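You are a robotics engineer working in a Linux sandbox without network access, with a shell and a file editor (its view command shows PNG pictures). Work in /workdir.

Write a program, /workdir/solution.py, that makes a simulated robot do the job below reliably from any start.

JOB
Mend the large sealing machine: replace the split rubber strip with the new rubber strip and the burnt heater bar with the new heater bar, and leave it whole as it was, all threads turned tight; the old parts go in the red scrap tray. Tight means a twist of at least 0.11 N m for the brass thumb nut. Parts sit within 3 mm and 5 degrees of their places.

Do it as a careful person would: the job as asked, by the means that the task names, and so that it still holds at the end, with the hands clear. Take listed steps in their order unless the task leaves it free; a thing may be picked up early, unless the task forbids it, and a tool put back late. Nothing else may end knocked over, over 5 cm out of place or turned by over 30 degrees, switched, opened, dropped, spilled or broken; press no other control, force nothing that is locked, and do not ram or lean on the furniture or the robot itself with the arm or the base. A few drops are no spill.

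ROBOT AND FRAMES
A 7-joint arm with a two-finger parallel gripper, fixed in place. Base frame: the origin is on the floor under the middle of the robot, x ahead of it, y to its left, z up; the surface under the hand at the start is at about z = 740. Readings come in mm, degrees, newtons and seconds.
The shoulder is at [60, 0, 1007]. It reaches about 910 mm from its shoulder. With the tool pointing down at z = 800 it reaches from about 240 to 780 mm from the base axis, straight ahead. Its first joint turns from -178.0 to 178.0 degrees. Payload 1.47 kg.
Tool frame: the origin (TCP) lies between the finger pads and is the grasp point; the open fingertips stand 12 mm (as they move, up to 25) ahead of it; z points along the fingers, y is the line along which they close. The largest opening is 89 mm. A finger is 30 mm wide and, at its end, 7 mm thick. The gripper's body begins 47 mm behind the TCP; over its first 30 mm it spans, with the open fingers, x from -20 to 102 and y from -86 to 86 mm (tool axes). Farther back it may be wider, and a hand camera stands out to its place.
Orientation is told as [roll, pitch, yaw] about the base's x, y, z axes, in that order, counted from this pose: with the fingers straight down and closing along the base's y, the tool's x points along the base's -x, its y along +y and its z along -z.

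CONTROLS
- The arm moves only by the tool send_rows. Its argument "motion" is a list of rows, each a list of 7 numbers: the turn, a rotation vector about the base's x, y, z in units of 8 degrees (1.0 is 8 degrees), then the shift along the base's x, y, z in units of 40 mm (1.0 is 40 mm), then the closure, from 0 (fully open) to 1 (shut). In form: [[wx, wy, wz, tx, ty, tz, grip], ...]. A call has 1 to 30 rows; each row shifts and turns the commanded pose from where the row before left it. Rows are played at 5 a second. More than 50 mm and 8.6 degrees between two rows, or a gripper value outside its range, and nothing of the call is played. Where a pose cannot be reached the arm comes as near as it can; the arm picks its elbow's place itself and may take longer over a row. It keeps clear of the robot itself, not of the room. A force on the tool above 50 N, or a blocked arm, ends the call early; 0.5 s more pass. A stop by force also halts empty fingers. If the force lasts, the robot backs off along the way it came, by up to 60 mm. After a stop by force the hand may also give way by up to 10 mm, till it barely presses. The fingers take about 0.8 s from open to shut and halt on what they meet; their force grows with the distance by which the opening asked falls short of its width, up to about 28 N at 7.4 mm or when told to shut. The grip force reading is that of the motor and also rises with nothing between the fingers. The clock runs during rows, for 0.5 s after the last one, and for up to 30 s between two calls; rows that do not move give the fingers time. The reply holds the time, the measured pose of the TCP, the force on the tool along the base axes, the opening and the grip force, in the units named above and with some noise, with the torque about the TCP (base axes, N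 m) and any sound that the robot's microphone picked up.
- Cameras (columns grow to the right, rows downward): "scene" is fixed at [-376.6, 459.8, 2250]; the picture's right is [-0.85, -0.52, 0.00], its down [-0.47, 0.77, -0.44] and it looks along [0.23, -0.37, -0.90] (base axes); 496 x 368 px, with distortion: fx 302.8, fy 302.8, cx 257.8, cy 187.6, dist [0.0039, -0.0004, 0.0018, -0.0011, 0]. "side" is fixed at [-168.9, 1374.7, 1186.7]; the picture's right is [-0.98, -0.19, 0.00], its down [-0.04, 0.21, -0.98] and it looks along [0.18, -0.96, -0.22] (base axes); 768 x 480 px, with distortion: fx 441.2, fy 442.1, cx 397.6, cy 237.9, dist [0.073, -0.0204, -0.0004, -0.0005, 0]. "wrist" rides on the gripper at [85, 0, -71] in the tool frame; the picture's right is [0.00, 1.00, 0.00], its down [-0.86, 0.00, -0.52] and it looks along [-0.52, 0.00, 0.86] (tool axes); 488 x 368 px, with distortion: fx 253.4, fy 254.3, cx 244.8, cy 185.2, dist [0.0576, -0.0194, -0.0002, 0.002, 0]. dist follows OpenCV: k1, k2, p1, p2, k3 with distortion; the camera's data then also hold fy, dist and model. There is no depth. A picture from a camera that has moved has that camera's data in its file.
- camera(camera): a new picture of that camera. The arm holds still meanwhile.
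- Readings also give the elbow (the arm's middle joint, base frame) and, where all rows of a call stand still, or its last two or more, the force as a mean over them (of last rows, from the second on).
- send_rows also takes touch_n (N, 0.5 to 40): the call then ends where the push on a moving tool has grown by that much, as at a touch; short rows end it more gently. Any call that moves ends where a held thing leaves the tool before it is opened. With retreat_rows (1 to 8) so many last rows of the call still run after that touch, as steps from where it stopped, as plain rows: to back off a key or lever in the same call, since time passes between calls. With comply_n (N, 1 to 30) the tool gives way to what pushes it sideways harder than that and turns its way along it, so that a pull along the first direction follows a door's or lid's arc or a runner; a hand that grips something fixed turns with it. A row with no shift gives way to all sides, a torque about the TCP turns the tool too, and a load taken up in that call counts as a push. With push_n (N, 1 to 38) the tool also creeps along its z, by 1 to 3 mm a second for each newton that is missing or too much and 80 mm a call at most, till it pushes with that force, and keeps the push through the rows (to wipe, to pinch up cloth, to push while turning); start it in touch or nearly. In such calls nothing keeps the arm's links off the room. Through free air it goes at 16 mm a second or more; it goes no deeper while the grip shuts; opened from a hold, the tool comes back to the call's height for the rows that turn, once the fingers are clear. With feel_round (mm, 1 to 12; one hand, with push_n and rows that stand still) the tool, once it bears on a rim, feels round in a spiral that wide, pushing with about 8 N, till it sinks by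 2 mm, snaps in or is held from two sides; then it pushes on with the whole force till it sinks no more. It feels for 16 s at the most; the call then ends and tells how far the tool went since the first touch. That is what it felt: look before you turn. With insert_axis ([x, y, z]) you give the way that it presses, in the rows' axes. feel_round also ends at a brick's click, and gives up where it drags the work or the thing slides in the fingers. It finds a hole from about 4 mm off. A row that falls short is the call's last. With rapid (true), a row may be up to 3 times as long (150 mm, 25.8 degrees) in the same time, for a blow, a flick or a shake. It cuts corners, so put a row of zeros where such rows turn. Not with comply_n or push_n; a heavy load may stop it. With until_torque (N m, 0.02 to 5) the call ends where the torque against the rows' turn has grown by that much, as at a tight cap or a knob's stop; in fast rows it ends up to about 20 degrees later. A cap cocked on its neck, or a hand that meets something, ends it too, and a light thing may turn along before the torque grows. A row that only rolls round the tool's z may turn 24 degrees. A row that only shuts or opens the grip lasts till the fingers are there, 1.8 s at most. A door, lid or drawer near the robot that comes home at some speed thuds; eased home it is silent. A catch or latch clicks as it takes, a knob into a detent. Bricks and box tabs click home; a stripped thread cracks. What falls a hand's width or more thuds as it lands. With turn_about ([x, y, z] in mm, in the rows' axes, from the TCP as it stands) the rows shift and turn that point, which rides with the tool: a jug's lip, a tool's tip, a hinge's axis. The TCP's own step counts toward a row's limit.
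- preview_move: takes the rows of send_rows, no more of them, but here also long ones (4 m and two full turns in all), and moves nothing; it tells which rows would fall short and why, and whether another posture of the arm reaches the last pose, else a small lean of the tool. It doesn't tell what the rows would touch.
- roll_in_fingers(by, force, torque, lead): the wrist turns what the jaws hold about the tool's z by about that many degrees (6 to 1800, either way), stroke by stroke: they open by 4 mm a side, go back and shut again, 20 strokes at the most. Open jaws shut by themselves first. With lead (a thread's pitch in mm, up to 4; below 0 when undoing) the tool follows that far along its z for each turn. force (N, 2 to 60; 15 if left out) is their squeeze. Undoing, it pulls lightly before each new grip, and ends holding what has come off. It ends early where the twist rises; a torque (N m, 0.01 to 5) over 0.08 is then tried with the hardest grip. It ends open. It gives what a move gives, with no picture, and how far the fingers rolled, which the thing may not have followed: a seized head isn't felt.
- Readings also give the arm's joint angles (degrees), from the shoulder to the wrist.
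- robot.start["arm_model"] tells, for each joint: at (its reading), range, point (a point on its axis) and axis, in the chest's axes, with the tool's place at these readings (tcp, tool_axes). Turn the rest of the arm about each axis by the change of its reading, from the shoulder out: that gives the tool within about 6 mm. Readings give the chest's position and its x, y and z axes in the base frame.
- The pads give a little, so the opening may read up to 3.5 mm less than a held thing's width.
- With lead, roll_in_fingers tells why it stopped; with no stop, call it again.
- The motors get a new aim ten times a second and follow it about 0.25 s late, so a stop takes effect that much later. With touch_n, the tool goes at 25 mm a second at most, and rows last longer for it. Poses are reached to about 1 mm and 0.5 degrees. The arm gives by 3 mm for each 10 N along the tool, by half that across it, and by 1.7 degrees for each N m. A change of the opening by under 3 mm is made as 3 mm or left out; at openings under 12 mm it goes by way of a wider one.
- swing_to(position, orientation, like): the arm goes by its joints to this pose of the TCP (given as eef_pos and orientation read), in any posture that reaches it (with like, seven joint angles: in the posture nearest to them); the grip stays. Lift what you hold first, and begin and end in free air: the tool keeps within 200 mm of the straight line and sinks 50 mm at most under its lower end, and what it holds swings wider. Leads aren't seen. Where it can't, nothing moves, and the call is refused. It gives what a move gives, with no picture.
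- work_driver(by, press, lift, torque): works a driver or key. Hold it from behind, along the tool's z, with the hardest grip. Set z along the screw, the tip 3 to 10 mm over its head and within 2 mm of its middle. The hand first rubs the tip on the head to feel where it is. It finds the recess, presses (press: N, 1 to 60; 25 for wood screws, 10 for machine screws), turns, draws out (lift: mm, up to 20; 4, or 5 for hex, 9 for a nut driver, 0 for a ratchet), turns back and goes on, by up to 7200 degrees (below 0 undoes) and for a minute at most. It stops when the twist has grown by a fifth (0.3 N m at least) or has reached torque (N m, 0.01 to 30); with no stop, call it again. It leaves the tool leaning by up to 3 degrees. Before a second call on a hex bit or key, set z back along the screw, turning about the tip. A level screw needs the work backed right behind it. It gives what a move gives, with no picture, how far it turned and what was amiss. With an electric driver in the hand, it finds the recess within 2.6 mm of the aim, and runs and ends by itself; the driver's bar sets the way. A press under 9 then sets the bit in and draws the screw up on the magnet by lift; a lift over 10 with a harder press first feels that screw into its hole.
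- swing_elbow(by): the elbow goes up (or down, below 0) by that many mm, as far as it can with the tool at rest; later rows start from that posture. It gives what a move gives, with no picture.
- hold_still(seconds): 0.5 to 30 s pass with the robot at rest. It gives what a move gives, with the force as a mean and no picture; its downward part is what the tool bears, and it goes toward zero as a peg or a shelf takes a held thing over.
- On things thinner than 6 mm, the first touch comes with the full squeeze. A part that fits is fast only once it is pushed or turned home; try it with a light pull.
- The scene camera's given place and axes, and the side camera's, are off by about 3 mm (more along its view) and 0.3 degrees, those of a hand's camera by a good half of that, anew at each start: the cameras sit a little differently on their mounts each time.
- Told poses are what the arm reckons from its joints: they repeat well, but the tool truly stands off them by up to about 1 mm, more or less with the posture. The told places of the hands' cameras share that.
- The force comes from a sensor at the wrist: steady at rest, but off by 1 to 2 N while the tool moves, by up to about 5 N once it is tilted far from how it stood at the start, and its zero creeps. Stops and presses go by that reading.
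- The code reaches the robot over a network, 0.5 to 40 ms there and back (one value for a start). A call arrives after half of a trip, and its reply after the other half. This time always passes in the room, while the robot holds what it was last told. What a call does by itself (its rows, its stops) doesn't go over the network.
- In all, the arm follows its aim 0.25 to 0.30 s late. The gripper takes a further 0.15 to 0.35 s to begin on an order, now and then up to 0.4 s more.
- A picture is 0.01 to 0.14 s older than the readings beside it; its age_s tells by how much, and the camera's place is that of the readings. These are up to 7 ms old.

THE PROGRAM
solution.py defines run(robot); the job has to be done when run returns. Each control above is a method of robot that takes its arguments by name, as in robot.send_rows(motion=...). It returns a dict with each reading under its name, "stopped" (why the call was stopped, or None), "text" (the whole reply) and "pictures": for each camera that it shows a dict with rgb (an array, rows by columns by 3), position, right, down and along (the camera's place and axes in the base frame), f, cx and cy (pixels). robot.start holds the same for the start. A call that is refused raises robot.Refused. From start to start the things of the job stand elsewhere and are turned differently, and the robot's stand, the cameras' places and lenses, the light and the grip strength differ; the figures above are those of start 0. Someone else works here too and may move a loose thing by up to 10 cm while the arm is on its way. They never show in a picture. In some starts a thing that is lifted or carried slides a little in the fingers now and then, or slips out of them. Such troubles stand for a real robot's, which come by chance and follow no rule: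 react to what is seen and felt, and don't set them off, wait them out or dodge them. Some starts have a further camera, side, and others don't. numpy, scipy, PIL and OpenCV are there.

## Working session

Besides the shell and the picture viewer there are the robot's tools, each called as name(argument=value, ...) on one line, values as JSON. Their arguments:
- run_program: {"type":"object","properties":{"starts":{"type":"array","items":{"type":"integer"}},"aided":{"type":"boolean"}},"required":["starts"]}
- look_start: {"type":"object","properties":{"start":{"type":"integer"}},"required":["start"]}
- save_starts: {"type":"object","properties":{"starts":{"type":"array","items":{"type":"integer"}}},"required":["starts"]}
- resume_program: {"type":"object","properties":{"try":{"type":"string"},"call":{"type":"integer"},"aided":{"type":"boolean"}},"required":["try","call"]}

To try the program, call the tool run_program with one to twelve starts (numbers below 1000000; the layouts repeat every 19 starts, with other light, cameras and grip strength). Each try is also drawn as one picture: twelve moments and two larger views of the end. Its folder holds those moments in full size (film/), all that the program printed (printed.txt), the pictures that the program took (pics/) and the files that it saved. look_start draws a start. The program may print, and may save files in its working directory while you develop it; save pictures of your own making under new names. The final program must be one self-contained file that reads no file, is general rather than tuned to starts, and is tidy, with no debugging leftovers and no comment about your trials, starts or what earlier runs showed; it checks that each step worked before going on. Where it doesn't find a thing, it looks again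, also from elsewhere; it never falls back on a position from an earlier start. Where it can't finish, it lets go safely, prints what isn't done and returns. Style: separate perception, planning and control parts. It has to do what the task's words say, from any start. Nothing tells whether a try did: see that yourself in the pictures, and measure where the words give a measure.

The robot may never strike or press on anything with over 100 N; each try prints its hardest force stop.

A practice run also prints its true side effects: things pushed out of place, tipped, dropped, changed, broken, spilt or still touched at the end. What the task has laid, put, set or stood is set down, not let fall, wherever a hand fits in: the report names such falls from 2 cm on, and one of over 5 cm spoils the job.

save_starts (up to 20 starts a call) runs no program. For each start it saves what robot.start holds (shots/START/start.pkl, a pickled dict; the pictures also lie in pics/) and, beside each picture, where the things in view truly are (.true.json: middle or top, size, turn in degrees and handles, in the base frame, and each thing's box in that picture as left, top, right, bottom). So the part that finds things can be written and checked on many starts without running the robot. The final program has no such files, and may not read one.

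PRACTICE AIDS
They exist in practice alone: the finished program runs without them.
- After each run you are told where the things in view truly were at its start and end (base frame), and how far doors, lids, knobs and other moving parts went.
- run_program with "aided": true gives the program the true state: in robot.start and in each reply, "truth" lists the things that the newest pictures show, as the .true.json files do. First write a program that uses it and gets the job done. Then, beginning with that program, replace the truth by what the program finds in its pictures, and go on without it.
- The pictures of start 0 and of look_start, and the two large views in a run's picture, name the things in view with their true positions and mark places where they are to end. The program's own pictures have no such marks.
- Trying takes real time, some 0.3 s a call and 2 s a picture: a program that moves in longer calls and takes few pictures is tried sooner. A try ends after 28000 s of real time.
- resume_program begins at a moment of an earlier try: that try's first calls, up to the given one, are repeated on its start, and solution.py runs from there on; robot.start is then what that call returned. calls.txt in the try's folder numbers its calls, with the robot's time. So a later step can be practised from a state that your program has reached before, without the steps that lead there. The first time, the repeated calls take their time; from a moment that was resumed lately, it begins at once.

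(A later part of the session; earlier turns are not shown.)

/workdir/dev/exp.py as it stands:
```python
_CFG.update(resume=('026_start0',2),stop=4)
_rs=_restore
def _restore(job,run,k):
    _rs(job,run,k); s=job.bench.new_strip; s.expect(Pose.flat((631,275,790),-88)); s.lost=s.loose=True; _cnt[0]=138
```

```bash
cd /workdir && sed -n 1,400p src/f_job.py
```

```text
# ---------------------------------------------------------------- the job

SURVEYS = (survey_poses(470, (75, 50, 25, 0, -20)), survey_poses(560, (-70, -45, -15, 12, 38, 62, 90, 115)))
BENCH_CENTRE, BENCH_RADIUS = np.array([430.0, 180.0, TABLE]), 600.0
GROOVE = Pose.flat((0, GROOVE_V, GROOVE_FLOOR), 0)
RECESS = Pose.flat((0, 0, RECESS_FLOOR), 0)
PARKING_U, PARKING_V = 124.0, 42.0
NUT_RISE, NUT_OPENING = 38.3, 29.0
FAINT, CLEAR = 0.2, 0.37
SNUG, TIGHT, SURELY_TIGHT = 0.04, 0.13, 0.19


class Bench:
    """Keeps track of the things on the bench and takes the hand safely among them."""

    def __init__(self, arm):
        self.arm, self.rng = arm, np.random.default_rng(0)
        self.machine, self.tray = Thing("machine", (MACHINE,)), Thing("scrap tray", (TRAY,))
        self.new_strip, self.old_strip = Thing("new strip", NEW_STRIP), Thing("split strip", OLD_STRIP)
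        self.new_bar, self.old_bar = Thing("new heater bar", NEW_BAR), Thing("burnt heater bar", OLD_BAR)
        self.nuts = {end: Thing("thumb nut", (NUT,)) for end in ENDS}

    def parts_besides(self, thing):
        """The other parts that lie at known places."""
        parts = (self.new_strip, self.old_strip, self.new_bar, self.old_bar, *self.nuts.values())
        return [part for part in parts if part.pose and not part.lost and part not in (thing, self.arm.load)]

    def solids(self, thing):
        """All that is known to stand on the table besides that thing, as boxes."""
        boxes = [(part.pose, part.shape.size) for part in self.parts_besides(thing)]
        for owner, pieces in ((self.machine, MACHINE_BOXES), (self.tray, TRAY_BOXES)):
            boxes += [(owner.pose.moved(u, v), size) for u, v, *size in pieces]
        return boxes

    def decoys(self, thing):
        """The corners of all that could be taken for a long thing, or for its edges."""
        solids = [(part.pose, part.shape.size) for part in self.parts_besides(thing)]
        solids += [(self.machine.pose.moved(u, v, DECK), (length, width, top - DECK))
                   for u, v, length, width, top in RING_BOXES + SEAT_BOXES]
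        return [pose.place(box(size)) for pose, size in solids]

    def travel(self, goal):
        arm = self.arm
        if arm.load:
            height, step = CARRY_LEVEL + arm.held.origin[2], 25.0
        else:
            height, step = CARRY_LEVEL + FINGERTIP, ROW_SHIFT
        arm.follow(route(arm.tool, goal, height, self.turning_spot(goal.origin)), step)

    def turning_spot(self, goal):
        """A point on the way with room round it for the hand and its load."""
        machine, tray = self.machine.pose, self.tray.pose
        if machine is None:
            return goal
        for point in (goal, self.arm.tool.origin):
            if over_machine(machine, point, far_edge=HINGE_V) or (tray and over_tray(tray, point)):
                return point
        spots = [machine.point(0, HINGE_V / 2)] + ([tray.origin] if tray else [])
        return min(spots, key=lambda spot: span(spot, goal) + span(spot, self.arm.tool.origin))

    def look_from(self, tool):
        self.travel(tool)
        return self.arm.look()

    def look_past_load(self):
        view, arm = self.arm.look(), self.arm
        if arm.load:
            view.hide(arm.held.carried(view.tool).place(box(arm.load.shape.size, margin=3)))
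        return view

    def look_for(self, thing):
        """A view with the decoys masked."""
        view = self.look_past_load()
        if thing.shape is not NUT:
            for corners in self.decoys(thing):
                view.hide(corners)
        return view

    def discover(self):
        """Finds the machine, calibrates the camera on it, and finds the tray and the spares."""
        arm, views = self.arm, []
        arm.move(arm.tool.at_height(max(arm.z, SURVEYS[0][0].origin[2])))
        arm.swing(SURVEYS[0][0])
        for poses in SURVEYS:
            views += [self.look_from(pose) for pose in poses]
            if self.machine.pose is None:
                self.find_machine(views)
            if self.machine.pose is not None:
                missing = [thing for thing in (self.tray, self.new_strip, self.new_bar)
                           if thing.pose is None and not self.spot(thing, views, BENCH_CENTRE, BENCH_RADIUS)]
                if not missing:
                    return
        raise Trouble(f"the {(missing[0] if self.machine.pose else self.machine).name} was not found")

    def find_machine(self, views):
        for score, guess in search(MACHINE, views, TABLE, BENCH_CENTRE, BENCH_RADIUS)[:2]:
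            if score < 0.04:
                break
            close = [self.look_from(viewpoint(guess.point(0, 60, 240), guess.yaw))]
            guess = fit(WHOLE_MACHINE, close, guess, RESTING).pose
            for end in ENDS:
                spot = guess.point(end * STUD_U, 0, 110)
                yaws = sorted(square_yaws(guess, spot)[:3])
                close += [self.look_from(hand(spot, yaw)) for yaw in yaws[::-end]]
            result = calibrate(close, guess)
            if result.good:
                self.machine.expect(result.pose)
                self.old_strip.expect(GROOVE.carried(result.pose))
                self.old_bar.expect(RECESS.carried(result.pose))
                for end, nut in self.nuts.items():
                    nut.expect(result.pose.moved(end * STUD_U, 0, DECK))
                return
            self.arm.mount[:] = 0

    def spot(self, thing, views, centre, radius):
        """Searches the views for a thing that lies flat: a nut on the machine's deck, all else on the table."""
        others, machine, on_deck = self.parts_besides(thing), self.machine.pose, thing.shape is NUT

        def allowed(pose):
            return (over_machine(machine, pose.origin) == on_deck
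                    and all(span(pose.origin, other.pose.origin) > 10 for other in others))

        return thing.spot(views, machine.origin[2] + DECK if on_deck else TABLE, centre, radius, allowed)

    def find(self, thing):
        """Looks for a thing round where it last was, from two sides, then all over the bench."""
        if thing.loose and thing.shape.paint:
            return self.trace(thing)
        centre, views = at(thing.pose.origin, TABLE), []
        for side in (1, 1, -1):
            self.travel(overview(centre, 220, side))
            if self.spot(thing, [self.look_for(thing)], centre, 200):
                return
            self.arm.play([REST] * 8)
        for poses in SURVEYS:
            for pose in poses:
                self.travel(pose)
                views.append(self.look_for(thing))
            if self.spot(thing, views, BENCH_CENTRE, BENCH_RADIUS):
                return
        raise Trouble(f"the {thing.name} was not found")

    def trace(self, thing):
        """Finds a long thing that has fallen: from afar, where it was lost or elsewhere, and then from near."""
        def look(guess, height, spread):
            views = [self.look_from(tool) for tool in side_views(guess, height, self.arm.tool)]
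            return Tracer(thing.shape, views, self.solids(thing), self.decoys(thing)).find(guess, spread, self.rng)

        last = Pose.flat(thing.pose.origin, thing.pose.yaw)
        places = (last, last.moved(yaw=90), self.machine.pose.moved(v=GROOVE_V), self.tray.pose)
        for place, spread in zip(places, (40, 100, 100, 100)):
            score, pose = look(place, 300, spread)
            for _ in range(3):
                if score < FAINT:
                    break
                rough = Pose.flat(pose.origin, pose.yaw)
                score, pose = look(rough, 180, 15)
                if score > CLEAR and span(pose.origin, rough.origin) < 25 and abs(wrap(pose.yaw - rough.yaw, 180)) < 10:
                    return thing.expect(pose, rough=True)
        raise Trouble(f"the {thing.name} was not found")

    def stays(self, thing, tool):
        """Looks whether a thing is about where it was thought to be, and finds it if it is not."""
        self.travel(tool)
        shift = thing.follow(self.look_for(thing))
        if shift == np.inf:
            self.find(thing)
        return shift < MOVED

    def confirm(self, thing, viewpoints):
        """Looks at a thing from the poses that viewpoints gives for it until it is seen at rest from all."""
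        if thing.lost:
            self.find(thing)
        for _ in range(4):
            if thing.rough or all(self.stays(thing, tool) for tool in viewpoints()):
                return
        raise Trouble(f"the {thing.name} was not seen at rest")

    def machine_here(self, view):
        """The machine's pose as this view shows it, which takes in the arm's own errors here."""
        for part in self.parts_besides(None):
            if part.shape is NUT:
                view.hide(part.pose.place(box(NUT_SIZE)))
        result = fit(MACHINE, [view], self.machine.pose, UNMOVED, reach=5.0)
        if result.good and result.pose.gap(self.machine.pose, MACHINE_LENGTH) < STIRRED:
            return result.pose
        self.refind_machine()
        raise Trouble("the machine was not where it had been")

    def refind_machine(self):
        old = self.machine.pose
        self.travel(overview(old.point(0, HINGE_V), 260))
        view = self.look_past_load()
        for _, guess in search(MACHINE, [view], old.origin[2], old.origin, 150)[:1]:
            views = [view]
            for end in ENDS:
                spot = guess.point(end * STUD_U, 0, 110)
                self.travel(hand(spot, square_yaws(guess, spot)[0]))
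                views.append(self.look_past_load())
            result = fit(MACHINE, views, guess, SHIMMED)
            if result.good:
                self.machine.expect(result.pose)


class Job:
    """The steps of the repair. Each can be begun again after a trouble, from wherever that left things."""

    def __init__(self, robot):
        self.arm = Arm(robot)
        self.bench = Bench(self.arm)
        self.deck_error = 0.0
        self.free_twists = []

    def steps(self):
        bench = self.bench
        return [("find the machine, the spares and the tray", bench.discover),
                ("scrap the split strip", lambda: self.scrap(bench.old_strip, self.pry_out_strip, (-27, -19))),
                ("put in the new strip", self.fit_strip),
                ("press the new strip home", self.press_strip),
                ("undo the first nut", lambda: self.undo_nut(1)),
                ("undo the second nut", lambda: self.undo_nut(-1)),
                ("scrap the burnt bar", lambda: self.scrap(bench.old_bar, self.lift_out_bar, (1, 14, 28, -14, -28))),
                ("put in the new bar", self.fit_bar),
                ("bed the new bar in its recess", self.bed_bar),
                ("put back the first nut", lambda: self.start_nut(1)),
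                ("tighten the first nut", lambda: self.tighten_nut(1)),
                ("put back the second nut", lambda: self.start_nut(-1)),
                ("tighten the second nut", lambda: self.tighten_nut(-1))]

    def persist(self, step, tries=8):
        for left in reversed(range(tries)):
            try:
                return step()
            except Trouble as trouble:
                print(f"{trouble}")
                if not left:
                    raise

    def withdraw(self):
        """Sets down whatever is held and takes the hand clear."""
        arm = self.arm
        if arm.load:
            arm.lower(TABLE + FINGERTIP, step=3.0)
            arm.open(arm.state["width"] + 10)
        self.bench.travel(viewpoint(at(SHOULDER + 420 * unit(azimuth(arm.tool.origin)), TABLE + 260), yaw_of(arm.tool)))

    # handling

    def reach_down(self, grip, deeper=0.0):
        """Lowers the fingers round a thing, that much deeper if they can, and tells whether their way was free."""
        arm = self.arm
        slack = 3.5 + arm.opening / 2 * abs(grip.axes[2, 1])
        self.bench.travel(grip.at_height(max(grip.origin[2] + 12, CARRY_LEVEL + FINGERTIP - 10)))
        if not (arm.lower(grip.origin[2] + 10, force=4.0, step=3.0) or arm.lower(grip.origin[2] - deeper)):
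            return True
        free = arm.z < grip.origin[2] + slack
        arm.move(arm.tool.raised(0.8 if free else 12))
        return free

    def push_clear(self, thing):
        """Pushes a thing that is hemmed in to where the fingers have room; tells whether there was a way."""
        arm = self.arm
        push = best_push(thing, self.bench.solids(thing) + thing.snags)
        if push is None:
            return False
        start, end = push
        arm.open(0)
        if self.reach_down(start):
            arm.follow([end.at_height(arm.z)], step=5, touch_n=6.0)
            thing.pose = thing.pose.shifted(at(arm.tool.origin - start.origin, 0))
        arm.move(arm.tool.raised(25))
        thing.lost = True
        return True

    def pick(self, thing, **wishes):
        """Takes up a long thing that lies loose."""
        arm, bench = self.arm, self.bench

        def plan():
            choice = best_grip(thing, bench.solids(thing) + thing.snags, **wishes)
            if choice is None:
                raise Trouble(f"the {thing.name} is out of reach")
            return choice

        arm.open(26)
        bench.confirm(thing, lambda: grip_views(thing, plan()[0]))
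        grip, opening = plan()
        thing.loose, thing.views = True, []
        if room(grip, opening, bench.solids(thing) + thing.snags) < -0.5 and self.push_clear(thing):
            raise Trouble(f"the {thing.name} was hemmed in")
        arm.open(opening)
        if not self.reach_down(grip, deeper=3.0 * thing.rough):
            thing.lost = thing.rough
            thing.snags += [(Pose.flat(grip.point(0, side * (opening / 2 + 8), FINGERTIP), grip.yaw), (20, 3, 9))
                            for side in ENDS]
            raise Trouble(f"the fingers met something beside the {thing.name}")
        arm.close(thing)
        arm.take(thing, squared(thing, arm.tool))
        arm.move(arm.tool.raised(12), step=6)

    def set_down(self, goal, force=2.0):
        """Lowers the load from over the hand's goal until it rests, and lets go unless it rests too high."""
        arm = self.arm
        over = arm.tool
        arm.lower(goal.origin[2] - 4, force)
        if arm.z > goal.origin[2] + 7:
            arm.move(over)
            return False
        thing, level = arm.load, arm.held.carried(goal).origin[2]
        arm.open(thing.shape.size[1] + 7)
        thing.expect(Pose.flat(at(thing.pose.origin, level), thing.pose.yaw), thing.shape)
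        arm.move(arm.tool.raised(20))
        return True

    def lay_on_tray(self, place, force):
        """Sets the load down at a place that is given in the tray's frame; tells whether that worked."""
        arm, bench = self.arm, self.bench

        def goal():
            return hand_for(easier_way(place(bench.tray.pose, bench.machine.pose), arm.held, arm.tool), arm.held)

        bench.confirm(bench.tray, lambda: [goal().at_height(CARRY_LEVEL + arm.held.origin[2])])
        bench.travel(goal().raised(22))
        return self.set_down(goal(), force)

    def fetch(self, spare):
        """Takes up a spare upright and by its middle; one that lies awkwardly is first laid across the tray."""
        arm, bench = self.arm, self.bench
        for _ in range(8):
            if arm.load and not self.lay_on_tray(staging_place, 3.0):
                raise Trouble(f"the {spare.name} came down on something")
            arm.open(40)
            bench.confirm(spare, lambda: end_views(spare, arm.tool))
            if spare.shape.foot and not spare.rough:
                self.tip_over(spare)
                continue
            self.pick(spare)
            if not spare.shape.foot and not spare.rough and abs(arm.held.origin[0]) < 5:
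                return
        raise Trouble(f"the {spare.name} could not be taken upright")

    def reach_into_machine(self, seat, thing, opening):
        """Puts the open fingers round the middle of a part in its seat, their tips just over the deck."""
        arm, bench = self.arm, self.bench
        arm.open(opening)
        thing.expect(seat.carried(bench.machine.pose))
        side = min(ENDS, key=lambda side: wrist_turn(hand_on(thing.pose, side, 0, 0)))
        view = bench.look_from(hand_on(thing.pose, side, 60, 85))
        thing.expect(seat.carried(bench.machine_here(view)))
        grip = hand_on(thing.pose, side, 0, DECK - seat.origin[2] + FINGERTIP)
        bench.travel(grip.raised(14))
        self.touch_deck(grip)
        return grip

    def touch_deck(self, grip):
        arm = self.arm
        arm.settle(grip.raised(5), np.zeros((1, 3)), 0.8)
        if not arm.lower(grip.origin[2] - 3) or arm.z > grip.origin[2] + 3:
            raise Trouble("the fingers did not come down on the deck")

    def sight(self, seat):
        """Tells the hand's pose that puts the load in its seat, from a view of the machine's end."""
        arm, bench = self.arm, self.bench
        target = easier_way(seat.carried(bench.machine.pose), arm.held, arm.tool)
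        seat = target.within(bench.machine.pose)
        bench.travel(hand_for(target, arm.held).moved(u=40).at_height(CARRY_LEVEL + arm.held.origin[2]))
        return hand_for(seat.carried(bench.machine_here(bench.look_past_load())), arm.held)

    def touch_beside(self, home, rim, force):
        """Touches the load down beside its seat, where it rests rim higher, and corrects the home's height by that."""
        arm = self.arm
        arm.move(home.moved(v=5).at_height(arm.z), step=20)
        if not arm.lower(home.origin[2] + rim + 5, step=2.5):
            arm.lower(home.origin[2] + rim - 4, force, step=0.7)
        if abs(arm.z - rim - home.origin[2]) > 3.7:
            raise Trouble(f"the {arm.load.name} does not sit square in the fingers")
        return home.at_height(arm.z - rim)

    def feel_into(self, seat, rim, sink, force):
        """Tries the load on its seat and round about, until it sinks that far below the seat's rim."""
        arm = self.arm
        marks = arm.held.place(np.array([[STUD_U, 0, 0], [-STUD_U, 0, 0]]))
        for attempt, offset in enumerate(dither(0.6, 12)):
            if attempt % 6 == 0:
                home = self.touch_beside(self.sight(seat), rim, force)
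            arm.move(arm.tool.at_height(home.origin[2] + rim + 5), step=4)
            arm.settle(home.moved(*offset).raised(rim + 3), marks, 0.4)
            arm.lower(home.origin[2] + rim - sink - 2, force, step=0.7)
            if arm.z < home.origin[2] + rim - sink:
                return home
        raise Trouble(f"the {arm.load.name} did not go into its place")

    def touch_top(self, seat, height, u):
        """Comes down on a part with the shut fingertips and tells how much too high it lies there."""
        arm, bench = self.arm, self.bench
        top = seat.carried(bench.machine.pose).moved(u, 0, height + self.deck_error)
        side = min(ENDS, key=lambda side: abs(yaw_of(hand_on(top, side, 0, 0)) - yaw_of(arm.tool)))
        touch = hand_on(top, side, 0, tip_length(0))
```

```bash
cd /workdir && sed -n 401,700p src/f_job.py; cat build.sh; cat dev/hook.py dev/drop.py dev/ed.py dev/P.py dev/st.py
```

```text
        arm.move(arm.tool.at_height(max(arm.z, touch.origin[2] + 12)))
        arm.open(0)
        bench.travel(touch.raised(8))
        arm.lower(touch.origin[2] - 3)
        return arm.z - touch.origin[2]

    def scrap(self, thing, take_out, slots):
        arm, bench = self.arm, self.bench
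        if not thing.loose:
            take_out()
        elif arm.load is not thing:
            bench.find(thing)
            if lies_in(bench.tray.pose, thing):
                grip, solids = best_grip(thing, bench.solids(thing)), bench.solids(thing) + thing.snags
                slot = scrap_place(bench.tray.pose, bench.machine.pose, slots[0])
                if abs(slot.local(ends_of(thing))[:, 1]).max() < 9 or not grip or room(*grip, solids) < 1:
                    return
            self.pick(thing)
        if not any(self.lay_on_tray(partial(scrap_place, aside=slot), 4.0) for slot in slots):
            raise Trouble(f"the {thing.name} came down on something")

    # the strip

    def pry_out_strip(self):
        """Levers the strip out of its groove over a corner of the fingertips."""
        arm, strip = self.arm, self.bench.old_strip
        grip = self.reach_into_machine(GROOVE, strip, 24)
        self.deck_error = arm.z - grip.origin[2]
        arm.close(strip)
        arm.sounds = ""
        fulcrum = grip.axes @ (-15.0, 0.0, FINGERTIP)
        for _ in range(8):
            arm.play([(grip.axes[:, 1] * 2, STILL)], turn_about=fulcrum.tolist())
            if "pop" in arm.sounds:
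                break
        arm.open(24)
        self.touch_deck(grip)
        arm.move(arm.tool.raised(1))
        arm.close(strip)
        held = squared(strip, arm.tool)
        if arm.feel(12, 3.0, step=2.0):
            raise Trouble("the split strip is still fast in its groove")
        arm.take(strip, held)

    def tip_over(self, spare):
        """Gives a spare a quarter turn towards upright, across the tray's rims where the lower finger has room."""
        arm, bench, tray = self.arm, self.bench, self.bench.tray
        arm.open(26)
        bench.confirm(tray, lambda: [overview(tray.pose.origin, 150)])
        place = staging_place(tray.pose, bench.machine.pose)
        back = -tray_frame(tray.pose, bench.machine.pose)[0].axes[:, 0]
        foot, depth = spare.shape.foot, spare.shape.size[2] - 2.7
        sides = ENDS if foot == 2 else (foot * np.sign(back @ place.axes[:, 1]),)
        solids, wishes = bench.solids(spare) + spare.snags, {"offsets": (0,), "depth": depth, "sides": sides}
        choice = best_grip(spare, solids, **wishes)
        if not choice or room(*choice, solids) < 1:
            return self.pick(spare)
        self.pick(spare, **wishes)
        if spare.rough:
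            return
        bench.travel(hand_on(place, 1, 0, 55))
        arm.move(tipping_hand(place, back, arm.held, spare.shape.size[2]), step=15)
        arm.lower(arm.z - 18, force=1.5, step=1.0)
        arm.open(spare.shape.size[1] + 5)
        arm.move(arm.tool.shifted(18 * back), step=2)
        arm.move(arm.tool.raised(50))
        arm.move(hand_on(place, 1, 0, 70))
        spare.expect(place.shifted(3 * back))

    def fit_strip(self):
        arm = self.arm
        self.fetch(self.bench.new_strip)
        home = self.feel_into(GROOVE, DECK - GROOVE_FLOOR, 1.3, 2.0)
        arm.lower(home.origin[2] - 3, step=1.0)
        if not arm.press(32, until="snap"):
            arm.move(home.raised(9), step=4)
            raise Trouble("the new strip did not snap into its groove")
        arm.open(24)

    def press_strip(self):
        errors = []
        for u in (80, -80):
            error = self.touch_top(GROOVE, STRIP_SIZE[2], u)
            before = self.arm.z
            self.arm.press(10 if error < 1.2 else 25)
            errors.append(error + self.arm.z - before)
        if max(map(abs, errors)) > 1.8:
            raise Trouble("the new strip does not lie home")

    # the bar

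    def lift_out_bar(self):
        arm, bar = self.arm, self.bench.old_bar
        self.reach_into_machine(RECESS, bar, 22)
        arm.move(arm.tool.raised(2))
        arm.close(bar)
        grip = arm.tool
        arm.take(bar, squared(bar, grip))
        if arm.feel(22, 10.0, step=2.0):
            arm.lower(grip.origin[2])
            arm.open(22)
            bar.loose = False
            raise Trouble("the burnt bar jammed on its studs")

    def fit_bar(self):
        arm = self.arm
        self.fetch(self.bench.new_bar)
        home = self.feel_into(RECESS, STUD_TOP - RECESS_FLOOR, 5.0, 1.2)
        arm.lower(home.origin[2] - 2, force=4.0, step=1.0)
        arm.open(22)

    def bed_bar(self):
        """Rubs the bar's ends in turn until it has dropped off the rim of its recess."""
        errors = []
        for u in (85, -85) * 4:
            errors.append(self.touch_top(RECESS, BAR_SIZE[2], u))
            if len(errors) > 1 and max(map(abs, errors[-2:])) < 1.1:
                return
            if max(errors[-2:]) >= 1.1:
                self.arm.rub(2.2, 2.5)
        raise Trouble("the new bar does not lie home")

    # the nuts

    def look_at_stud(self, end):
        """The stud's foot on the deck's level, as seen from over it."""
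        bench = self.bench
        spot = bench.machine.pose.point(end * STUD_U, 0, 90)
        bench.travel(hand(spot, square_yaws(bench.machine.pose, spot)[0]))
        return bench.machine_here(bench.look_past_load()).moved(end * STUD_U, 0, DECK)

    def grip_nut(self, nut, yaw):
        """Takes a fresh grip on a nut that is on its stud, and tells the torque reading from before it."""
        arm, grip = self.arm, hand(nut.pose.point(0, 0, NUT_RISE), yaw)
        arm.open(NUT_OPENING)
        if span(arm.tool.origin, grip.origin) > 3 or arm.z > grip.origin[2] + 7:
            if not self.reach_down(grip):
                raise Trouble("the fingers came down on the nut")
        else:
            arm.spin(yaw - yaw_of(arm.tool))
        if np.linalg.norm(arm.tool.origin - grip.origin) > 0.6:
            arm.move(grip)
        self.free_twists.append(arm.twist)
        arm.close(nut)

    def undo_nut(self, end):
        arm, bench, nut = self.arm, self.bench, self.bench.nuts[end]
        if not nut.loose:
            arm.open(NUT_OPENING)
            stud = self.look_at_stud(end)
            first, last = screwing_yaws(stud, stud.origin, 1)
            for _ in range(20):
                nut.expect(stud)
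                self.grip_nut(nut, first)
                arm.spin(last - first, rise=NUT_PITCH * (last - first) / 360)
                if not arm.feel(5, 3.0):
                    break
            else:
                raise Trouble("the nut does not come off")
            arm.take(nut, Pose(UP * (NUT_RISE - 4.4), DOWNWARD))
        elif arm.load is not nut:
            bench.find(nut)
            self.pick_nut(nut, yaw_of(arm.tool))
        self.park_nut(end)

    def park_nut(self, end):
        arm = self.arm
        spot = self.bench.machine.pose.point(end * PARKING_U, PARKING_V, DECK)
        goal = hand(spot + UP * arm.held.origin[2], yaw_of(arm.tool))
        self.carry_nut(goal)
        if not self.set_down(goal):
            raise Trouble("the nut came down on something")

    def carry_nut(self, goal):
        """Takes the nut over a place, just clear of the studs."""
        arm = self.arm
        height = self.bench.machine.pose.origin[2] + STUD_TOP + arm.held.origin[2] + 4
        if arm.z < height - 1 and arm.feel(height - arm.z, 5.0, step=2.0):
            raise Trouble("the nut caught on something")
        arm.follow([goal.at_height(height)], step=20)

    def pick_nut(self, nut, yaw):
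        """Takes up a loose nut; two grips at right angles tell just where it is in the fingers."""
        arm, bench, rise = self.arm, self.bench, NUT_RISE - 2
        yaw = min(square_yaws(bench.machine.pose, nut.pose.origin), key=lambda square: abs(square - yaw))
        before = yaw - 90 * np.sign(yaw - mid_yaw(nut.pose.origin))
        arm.open(27)
        bench.confirm(nut, lambda: [hand(nut.pose.point(0, 0, rise + 30), before)] * 2)
        if not self.reach_down(hand(nut.pose.point(0, 0, rise), before)):
            raise Trouble("the fingers came down on the nut")
        arm.close(nut)
        tool = arm.tool
        centre = nut.pose.origin - tool.axes[:, 1] * tool.local(nut.pose.origin)[1]
        arm.open(27)
        grip = hand(centre + UP * rise, yaw)
        arm.follow([tool.raised(4), grip.raised(4), grip])
        arm.close(nut)
        arm.take(nut, Pose(arm.tool.local(centre) * (1, 0, 1), DOWNWARD))

    def start_nut(self, end):
        """Feels the nut onto its stud and turns it until the thread holds it."""
        arm, nut = self.arm, self.bench.nuts[end]
        if arm.load:
            self.park_nut(end)
        stud = self.look_at_stud(end)
        first, last = screwing_yaws(stud, stud.origin, -1)
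        self.pick_nut(nut, first)
        top = stud.origin + UP * (STUD_TOP - DECK)
        for offset in dither(0.5, 10):
            goal = hand(top + offset - hand(STILL, first).place(arm.held.origin), first)
            self.carry_nut(goal)
            arm.settle(goal.raised(2), arm.held.origin[None], 0.3)
            arm.lower(goal.origin[2] - 10, force=1.5, step=0.6)
            if arm.z < goal.origin[2] - 4:
                break
        else:
            raise Trouble("the nut did not go over its stud")
        for _ in range(3):
            arm.play([(STILL, -1.2 * UP), REST])
            arm.spin(last - first, rise=NUT_PITCH * (last - first) / 360)
            if arm.feel(4, 2.5, step=0.7):
                arm.open(NUT_OPENING)
                nut.expect(stud)
                return
            arm.spin(first - last)
            arm.lower(goal.origin[2] - 10, force=1.5, step=0.6)
        raise Trouble("the nut did not take on its thread")

    def tighten_nut(self, end):
        """Runs the nut down and turns it on in small steps until the measured twist is well over the one asked."""
        arm, nut = self.arm, self.bench.nuts[end]
        stud, twists = nut.pose, []
        first = mid_yaw(stud.origin) + STROKE / 2
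        for _ in range(16):
            nut.expect(stud)
            self.grip_nut(nut, first)
            while (angle := first - STROKE - yaw_of(arm.tool)) < -10:
                if not twists and not arm.spin(angle, rise=NUT_PITCH * angle / 360, until_torque=0.06):
                    break
                arm.spin(-8)
                twists.append(arm.twist - np.median(self.free_twists[-6:]))
                if len(twists) >= 3 and np.median(twists[-5:]) < SNUG:
                    twists = []
                elif is_tight(twists):
                    arm.open(NUT_OPENING)
                    if abs(self.touch_top(RECESS, NUT_TOP - RECESS_FLOOR, end * STUD_U)) > 1.8:
                        raise Trouble("the nut is not down on the bar")
                    print(f"A nut is tight, at {np.median(twists[-5:]):.2f} N m.")
                    return
        raise Trouble("the nut does not get tight")


def is_tight(twists):
    """Judges by medians, as the readings chatter once the pads begin to slip on the knurl."""
    return (len(twists) >= 5 and np.median(twists[-5:]) > SURELY_TIGHT
            or len(twists) >= 14 and np.median(twists[-10:]) > TIGHT)


def run(robot):
    job = Job(robot)
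    steps = job.steps()
    try:
        while steps:
            job.persist(steps[0][1])
            steps.pop(0)
    except (Trouble, robot.Refused) as reason:
        print(f"Gave up, as {reason}. Not done: {'; '.join(name for name, _ in steps)}.")
    job.withdraw()
#!/bin/bash
# build.sh [dev [extra file]]: joins the sources into solution.py
cd /workdir; cat src/[a-f]_*.py > solution.py
[ "$1" = dev ] && cat dev/hook.py $2 >> solution.py
python -m py_compile solution.py && wc -l solution.py


# ================= DEV HOOK (not part of the final program)
import pickle as _pk, os as _os, traceback as _tb, builtins as _b
_L=open('log.txt','w'); _T={}; _cnt=[0]; _nv=[0]; _dep=[0]
def _log(*a): _b.print(*a,file=_L); _L.flush()
def print(*a): _b.print(*a); _log('PRINT',*a)
def _f(v,n=1): return ' '.join(f'{x:.{n}f}' for x in np.ravel(v))
def _upd(r):
    n={}
    for t in r.get('truth',[]):
        if 'yaw' in t: n.setdefault(t['name'],[]).append(t)
    _T.update(n)
_NAMES={'new strip':'new rubber strip','split strip':'split rubber strip','new heater bar':'new heater bar','burnt heater bar':'burnt heater bar','thumb nut':'brass thumb nut','scrap tray':'red scrap tray','machine':'large vacuum sealer'}
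def _true(thing,p):
    ts=_T.get(_NAMES[thing.name],[])
    if not ts: return ''
    t=min(ts,key=lambda t:span(t['centre'],p)); return f"TRUE {_f(t['centre'],0)} y{t['yaw']:g} t{t['tilt']} {_f(t['foot_top_z'],0)}"
class _R:
    def __init__(s,r): s.r=r; s.start=r.start; s.Refused=r.Refused; _upd(r.start); s.arm=None
    def _show(s,l,tag):
        _cnt[0]+=1; _upd(l)
        ex={k:v for k,v in l.items() if k not in('clock','eef_pos','orientation','wrist_force','ft_torque','width','grip_force','joint angles','stopped','text','pictures','elbow','chest position','chest axes','truth','arm_model',"joints allow a turn about the tool's z of",'mean force') and not k.startswith('stopped')}
        a=s.arm; tr=_true(a.load,l['eef_pos']) if a and a.load else ''
        _log(' '*_dep[0]+f". #{_cnt[0]} {tag} t{l['clock']:.0f} p {_f(l['eef_pos'])} o {_f(l['orientation'])} F {_f(l['wrist_force'])} T {_f(l['ft_torque'],2)} w {l['width']} q7 {l['joint angles'][6]:.0f}",(l['stopped'] or '')[:45],ex or '',tr)
        return l
    def send_rows(s,motion,**k):
        m=np.array(motion); return s._show(s.r.send_rows(motion=motion,**k),f"{len(m)}r d[{_f(m[:,3:6].sum(0)*40)}]"+''.join(f' {a[:5]}' for a in k))
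    def swing_to(s,**k): return s._show(s.r.swing_to(**k),'swing')
    def camera(s,**k):
        r=s.r.camera(**k); _cnt[0]+=1; _upd(r); return r
def _wrap(cls,name,post=None):
    f=getattr(cls,name)
    def g(self,*a,**k):
        _log(' '*_dep[0]+'>',name,*[x.name if isinstance(x,Thing) else x for x in a if isinstance(x,(Thing,int,float))]); _dep[0]+=1
        try: r=f(self,*a,**k)
        finally: _dep[0]-=1
        if post: _log(' '*_dep[0]+'<',name,post(self,r,*a))
        return r
    setattr(cls,name,g)
for _n in [n for n in vars(Job) if not n.startswith('_') and n not in('steps','persist','grip_nut','reach_down','touch_deck','touch_top')]: _wrap(Job,_n)
_wrap(Job,'touch_top',lambda s,r,*a:f'{r:.2f}')
for _n in('discover','find','refind_machine'): _wrap(Bench,_n)
_wrap(Tracer,'find',lambda s,r,*a:f'{r[0]:.2f} {_f(r[1].point(0,0,6.5))} y{r[1].yaw:.1f} p{np.degrees(r[1].axes[2,0]):.1f}'); _wrap(Bench,'trace',lambda s,r,*a:_ps(a[0]))
_wrap(Bench,'find_machine',lambda s,r,*a:f"mount {_f(s.arm.mount,2)} {_f(s.machine.pose.origin) if s.machine.pose else None}")
_wrap(Bench,'machine_here',lambda s,r,*a:f"local {_f(r.within(s.machine.pose).origin,2)} {r.within(s.machine.pose).yaw:.2f}")
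_ps=lambda s:f"{s.name} {_f(s.pose.origin)} y{s.pose.yaw:.1f} p{-np.degrees(s.pose.axes[2,0]):.1f} foot {s.shape.foot} {_true(s,s.pose.origin)}" if s.pose else 'none'
_wrap(Thing,'spot',lambda s,r,*a:f"{r} "+_ps(s)); _wrap(Thing,'follow',lambda s,r,*a:f"{r:.1f} "+_ps(s))
_fit=fit
def fit(shape,views,guess,doubt,*a,**k):
    r=_fit(shape,views,guess,doubt,*a,**k); x=''
    _log(' '*_dep[0]+f"  fit v{views[-1].n} n{len(views)} foot{shape.foot} {r.along:.2f} {r.across:.2f} m{r.misfit:.2f} z{r.pose.origin[2]:.1f}",x); return r
_look=Arm.look
def _lk(self):
    v=_look(self); _nv[0]+=1; v.n=_nv[0]; _os.makedirs('v',exist_ok=True)
    cv2.imwrite(f'v/{v.n:03d}.png',v.picture['rgb'][:,:,::-1])
    _pk.dump(dict(cam={k:x for k,x in v.picture.items() if k!='rgb'},pos=v.tool.origin,R=v.tool.axes,width=self.state['width'],mount=self.mount.copy(),truth=dict(_T),call=_cnt[0]),open(f'v/{v.n:03d}.pkl','wb')); _log(' '*_dep[0]+f'  view {v.n}'); return v
Arm.look=_lk
_ai=Arm.__init__
def _init(self,robot): _ai(self,robot); robot.arm=self
Arm.__init__=_init
_run=run
def run(robot):
    try: _run(_R(robot))
    except Exception: _log(_tb.format_exc()); raise
# snapshots and resuming
import json as _js
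def _things(b): return [b.machine,b.tray,b.new_strip,b.old_strip,b.new_bar,b.old_bar,b.nuts[1],b.nuts[-1]]
def _pp(p): return None if p is None else (p.origin,p.axes)
def _up(p): return None if p is None else Pose(*p)
def _snap(job,k):
    a,b=job.arm,job.bench; T=_things(b)
    d=dict(job={n:x for n,x in vars(job).items() if n not in('arm','bench')},call=_cnt[0],opening=a.opening,mount=a.mount.copy(),load=T.index(a.load) if a.load else None,held=_pp(a.held),truth=dict(_T),
      things=[{**{n:x for n,x in vars(t).items() if n not in("shapes","shape","pose","views","snags")},'pose':_pp(t.pose),'shape':[i for i,s in enumerate(t.shapes) if s is t.shape]} for t in T])
    _pk.dump(d,open(f'state{k}.pkl','wb')); _log(f'STEP {k} at call {_cnt[0]}')
def _restore(job,run,k):
    d=_pk.load(open(f'/workdir/runs/{run}/state{k}.pkl','rb')); a,b=job.arm,job.bench; T=_things(b)
    vars(job).update(d['job']); _cnt[0]=d['call']; a.opening=d['opening']; a.mount[:]=d['mount']; a.load=None if d['load'] is None else T[d['load']]; a.held=_up(d['held']); _T.update(d['truth'])
    for t,x in zip(T,d['things']):
        x.pop('propped',0); vars(t).update(x); t.pose=_up(x['pose']); t.shape=t.shapes[x['shape'][0]] if x['shape'] else None
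_CFG=dict(resume=None,stop=99,exp=None)
_steps=Job.steps
def _st(self):
    S=_steps(self); k0=0
    if _CFG['resume']: _restore(self,*_CFG['resume']); k0=_CFG['resume'][1]
    if _CFG['exp']: return [('experiment',lambda:_CFG['exp'](self))]
    seen=set()
    def mk(k,f):
        def g():
            if k not in seen: seen.add(k); _snap(self,k)
            return f()
        return g
    return [(n,mk(k,f)) for k,(n,f) in enumerate(S) if k0<=k<_CFG['stop']]
Job.steps=_st
# injected drops (development only)
import random as _rd
_DROP=dict(left={},rng=None)
_follow=Arm.follow
def _fl(self,way,step=ROW_SHIFT,**k):
    D=_DROP
    if D['rng'] is None: D['rng']=_rd.Random(int(self.robot.start['eef_pos'][0]*10)+D.get('seed',0))
    if self.load and D['left'].get(self.load.name,0)>0 and len(way)>2 and D['rng'].random()<D.get('p',0.75):
        D['left'][self.load.name]-=1
        i=D['rng'].randrange(1,len(way)-1); t=D['rng'].random(); a,b=way[i-1],way[i]
        mid=hand(a.origin+t*(b.origin-a.origin),yaw_of(a)+t*(yaw_of(b)-yaw_of(a)))
        _follow(self,way[:i]+[mid],step)
        th=self.load; roll=D['rng'].choice(D.get('rolls',(0,0,35,-35)))
        if roll:
            m=self.held.carried(self.tool); R=turn(m.axes[:,0]*roll); _follow(self,[Pose(m.origin+R@(self.tool.origin-m.origin)+UP*5,R@self.tool.axes)],step)
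        self.forget_load(); self.opening=th.shape.size[1]+6; self.play([REST]*2)
        _follow(self,[hand(self.tool.origin+UP*20,yaw_of(self.tool))]); th.lost=True
        _log('DROP',th.name,roll,_f(th.pose.origin),_true(th,th.pose.origin))
        raise Trouble(f'the {th.name} was dropped on purpose')
    return _follow(self,way,step,**k)
Arm.follow=_fl
_persist=Job.persist
Job.persist=lambda self,step:_persist(self,step,9)
def sub(path,a,b):
    s=open(path).read(); assert s.count(a)==1,(path,a,s.count(a)); open(path,'w').write(s.replace(a,b))
def cut(path,a,b,new):
    s=open(path).read(); i=s.index(a); j=s.index(b,i); open(path,'w').write(s[:i]+new+s[j:])
A,D,F,C,B,P,H='src/a_head.py','src/d_planning.py','src/f_job.py','src/e_control.py','src/b_things.py','src/c_perception.py','dev/hook.py'
import sys,glob,pickle; sys.path.insert(0,'/workdir/dev')
exec(''.join(open(f).read() for f in sorted(glob.glob('/workdir/src/[a-f]_*.py'))))
from ds import load,runs
def mk(e,mount): return View(e['pic'],Pose(e['pos'],e['R']),e['width'],mount)
def lv(run,n,mount=None):
    d=pickle.load(open(f'/workdir/runs/{run}/v/{n:03d}.pkl','rb')); p=dict(d['cam'],rgb=cv2.imread(f'/workdir/runs/{run}/v/{n:03d}.png')[:,:,::-1].copy())
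    v=View(p,Pose(d['pos'],d['R']),d['width'],d['mount'] if mount is None else mount); v.truth=d['truth']; v.n=n; return v
def draw(v,F=(),sc=2):
    im=(255*(v.rgb[:,:,::-1]/255)**.7).astype(np.uint8).copy(); im[v.clear==0]=im[v.clear==0]//2+np.uint8([60,0,0])
    im=cv2.resize(im,None,fx=sc,fy=sc,interpolation=cv2.INTER_CUBIC)
    for f in (F if isinstance(F,(list,tuple)) else [F]):
        for o in f.shape.outlines:
            e=find_edges(v,o,f.pose,2.0)
            if not e: continue
            q=v.project(f.pose.place(e.points)); m=e.misses(f.pose)
            for p,ok,d in zip(q,e.found,m): cv2.circle(im,tuple(int(x) for x in((p+.5)*sc-.5).round()),1 if sc>2 else 0,(0,255,0) if ok and abs(d)<.5 else (0,255,255) if ok and abs(d)<1 else (0,0,255),-1)
    return im
def sheet(ims,cols,out='/workdir/dev/a.png'):
    ims=list(ims)
    while len(ims)%cols: ims.append(np.zeros_like(ims[0]))
    cv2.imwrite(out,np.vstack([np.hstack(ims[i:i+cols]) for i in range(0,len(ims),cols)]))
np.set_printoptions(precision=2,suppress=True,linewidth=200)
exec(open('/workdir/dev/P.py').read())
class _A: load=None
def bench_at(run,k):
    d=pickle.load(open(f'/workdir/runs/{run}/state{k}.pkl','rb')); b=Bench(_A())
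    T=[b.machine,b.tray,b.new_strip,b.old_strip,b.new_bar,b.old_bar,b.nuts[1],b.nuts[-1]]
    for t,x in zip(T,d['things']):
        x.pop('propped',0); vars(t).update(x); t.pose=None if x['pose'] is None else Pose(*x['pose']); t.shape=t.shapes[x['shape'][0]] if x['shape'] else None
    return b
```

```bash
cd /workdir && grep STEP runs/031_start52/log.txt; ls runs | tail -20; echo "_CFG.update(resume=('031_start52',6),stop=9)" > dev/exp.py && ./build.sh dev dev/exp.py
```

```text
STEP 0 at call 0
STEP 1 at call 38
STEP 2 at call 62
STEP 3 at call 136
STEP 4 at call 154
STEP 5 at call 220
STEP 6 at call 278
026_start0
026_start16
026_start4
026_start9
027_start0
028_start0
029_start0
030_start0
031_start38
031_start40
031_start41
031_start46
031_start52
031_start54
032_start57
032_start59
032_start61
032_start63
032_start67
032_start71
1854 solution.py
```

resume_program(try="031_start52", call=278, aided=true)

```text
start 52: the program ran to its end; ended at 689 s after 94 calls; force stops 0; side effects: none; picture: runs/033_start52/film.png
truly, at the start (base frame, mm): large vacuum sealer middle [308.0, 337.0, 758.0], turned -53.0 degrees; new heater bar middle [445.0, 481.0, 746.0], turned -46.0 degrees; brass thumb nut middle [213.0, 418.0, 773.0], turned -53.0 degrees; brass thumb nut middle [359.0, 223.0, 773.0], turned -53.0 degrees; foam ring middle [320.0, 346.0, 768.0], turned -53.0 degrees; foam ring middle [381.0, 391.0, 768.0], turned -53.0 degrees; new rubber strip middle [452.0, 553.0, 745.0], turned 145.0 degrees; split rubber strip middle [414.0, 417.0, 767.0], turned -53.0 degrees; burnt heater bar middle [286.0, 321.0, 767.0], turned -53.0 degrees; scrap top [607.0, 182.0, 744.0], turned -35.0 degrees; white card box right lid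 wing middle [88.0, 509.0, 741.0], turned to 0.0 degrees (shut 90.0, open 0.0); white card box right back ear middle [18.0, 565.0, 741.0], turned to 0.0 degrees (shut 90.0, open 0.0); white card box lid middle [150.0, 575.0, 741.0], turned to 0.0 degrees (shut 90.0, open 0.0); white card box lid flap middle [208.0, 518.0, 741.0], turned to 0.0 degrees (shut 90.0, open 0.0); white card box back wall middle [90.0, 636.0, 741.0], turned to -0.0 degrees (shut 90.0, open 0.0); white card box right side middle [-46.0, 629.0, 741.0], turned to 0.0 degrees (shut 90.0, open 0.0)
truly, at the end (base frame, mm): large vacuum sealer middle [308.0, 337.0, 758.0], turned -53.0 degrees; new heater bar middle [286.0, 320.0, 767.0], turned -53.0 degrees; brass thumb nut middle [246.0, 445.0, 773.0], turned 82.0 degrees; brass thumb nut middle [394.0, 247.0, 773.0], turned 88.0 degrees; foam ring middle [320.0, 346.0, 768.0], turned -53.0 degrees; foam ring middle [380.0, 391.0, 768.0], turned -53.0 degrees; new rubber strip middle [414.0, 417.0, 767.0], turned 127.0 degrees; split rubber strip middle [586.0, 200.0, 751.0], turned -125.0 degrees; burnt heater bar middle [609.0, 181.0, 750.0], turned -125.0 degrees; scrap top [608.0, 182.0, 744.0], turned -35.0 degrees; large sealer lid middle [391.0, 400.0, 752.0], turned to 180.0 degrees (shut 0.0, open 180.0); red scrap tray middle [608.0, 182.0, 751.0], turned -35.0 degrees; white card box lid flap middle [208.0, 518.0, 741.0], turned to 0.0 degrees (shut 90.0, open 0.0); white card box right lid wing middle [88.0, 509.0, 741.0], turned to 0.0 degrees (shut 90.0, open 0.0); white card box lid middle [150.0, 575.0, 741.0], turned to 0.0 degrees (shut 90.0, open 0.0)
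truly, parts that move: white card box right lid wing turns from 90 (shut) to 0 (open) degrees: 0 at the start, 0 to 0 on the way, 0 at the end; white card box right back ear turns from 90 (shut) to 0 (open) degrees: 0 at the start, 0 to 0 on the way, 0 at the end; white card box lid turns from 90 (shut) to 0 (open) degrees: 0 at the start, 0 to 0 on the way, 0 at the end; white card box lid flap turns from 90 (shut) to 0 (open) degrees: 0 at the start, 0 to 0 on the way, 0 at the end; white card box back wall turns from 90 (shut) to 0 (open) degrees: -0 at the start, -0 to -0 on the way, -0 at the end; white card box right side turns from 90 (shut) to 0 (open) degrees: 0 at the start, 0 to 0 on the way, 0 at the end; white card box left lid wing turns from 90 (shut) to 0 (open) degrees: 0 at the start, 0 to 0 on the way, 0 at the end; large sealer lid turns from 0 (shut) to 180 (open) degrees: 180 at the start, 180 to 180 on the way, 180 at the end
the burnt heater bar slipped from the fingers
```

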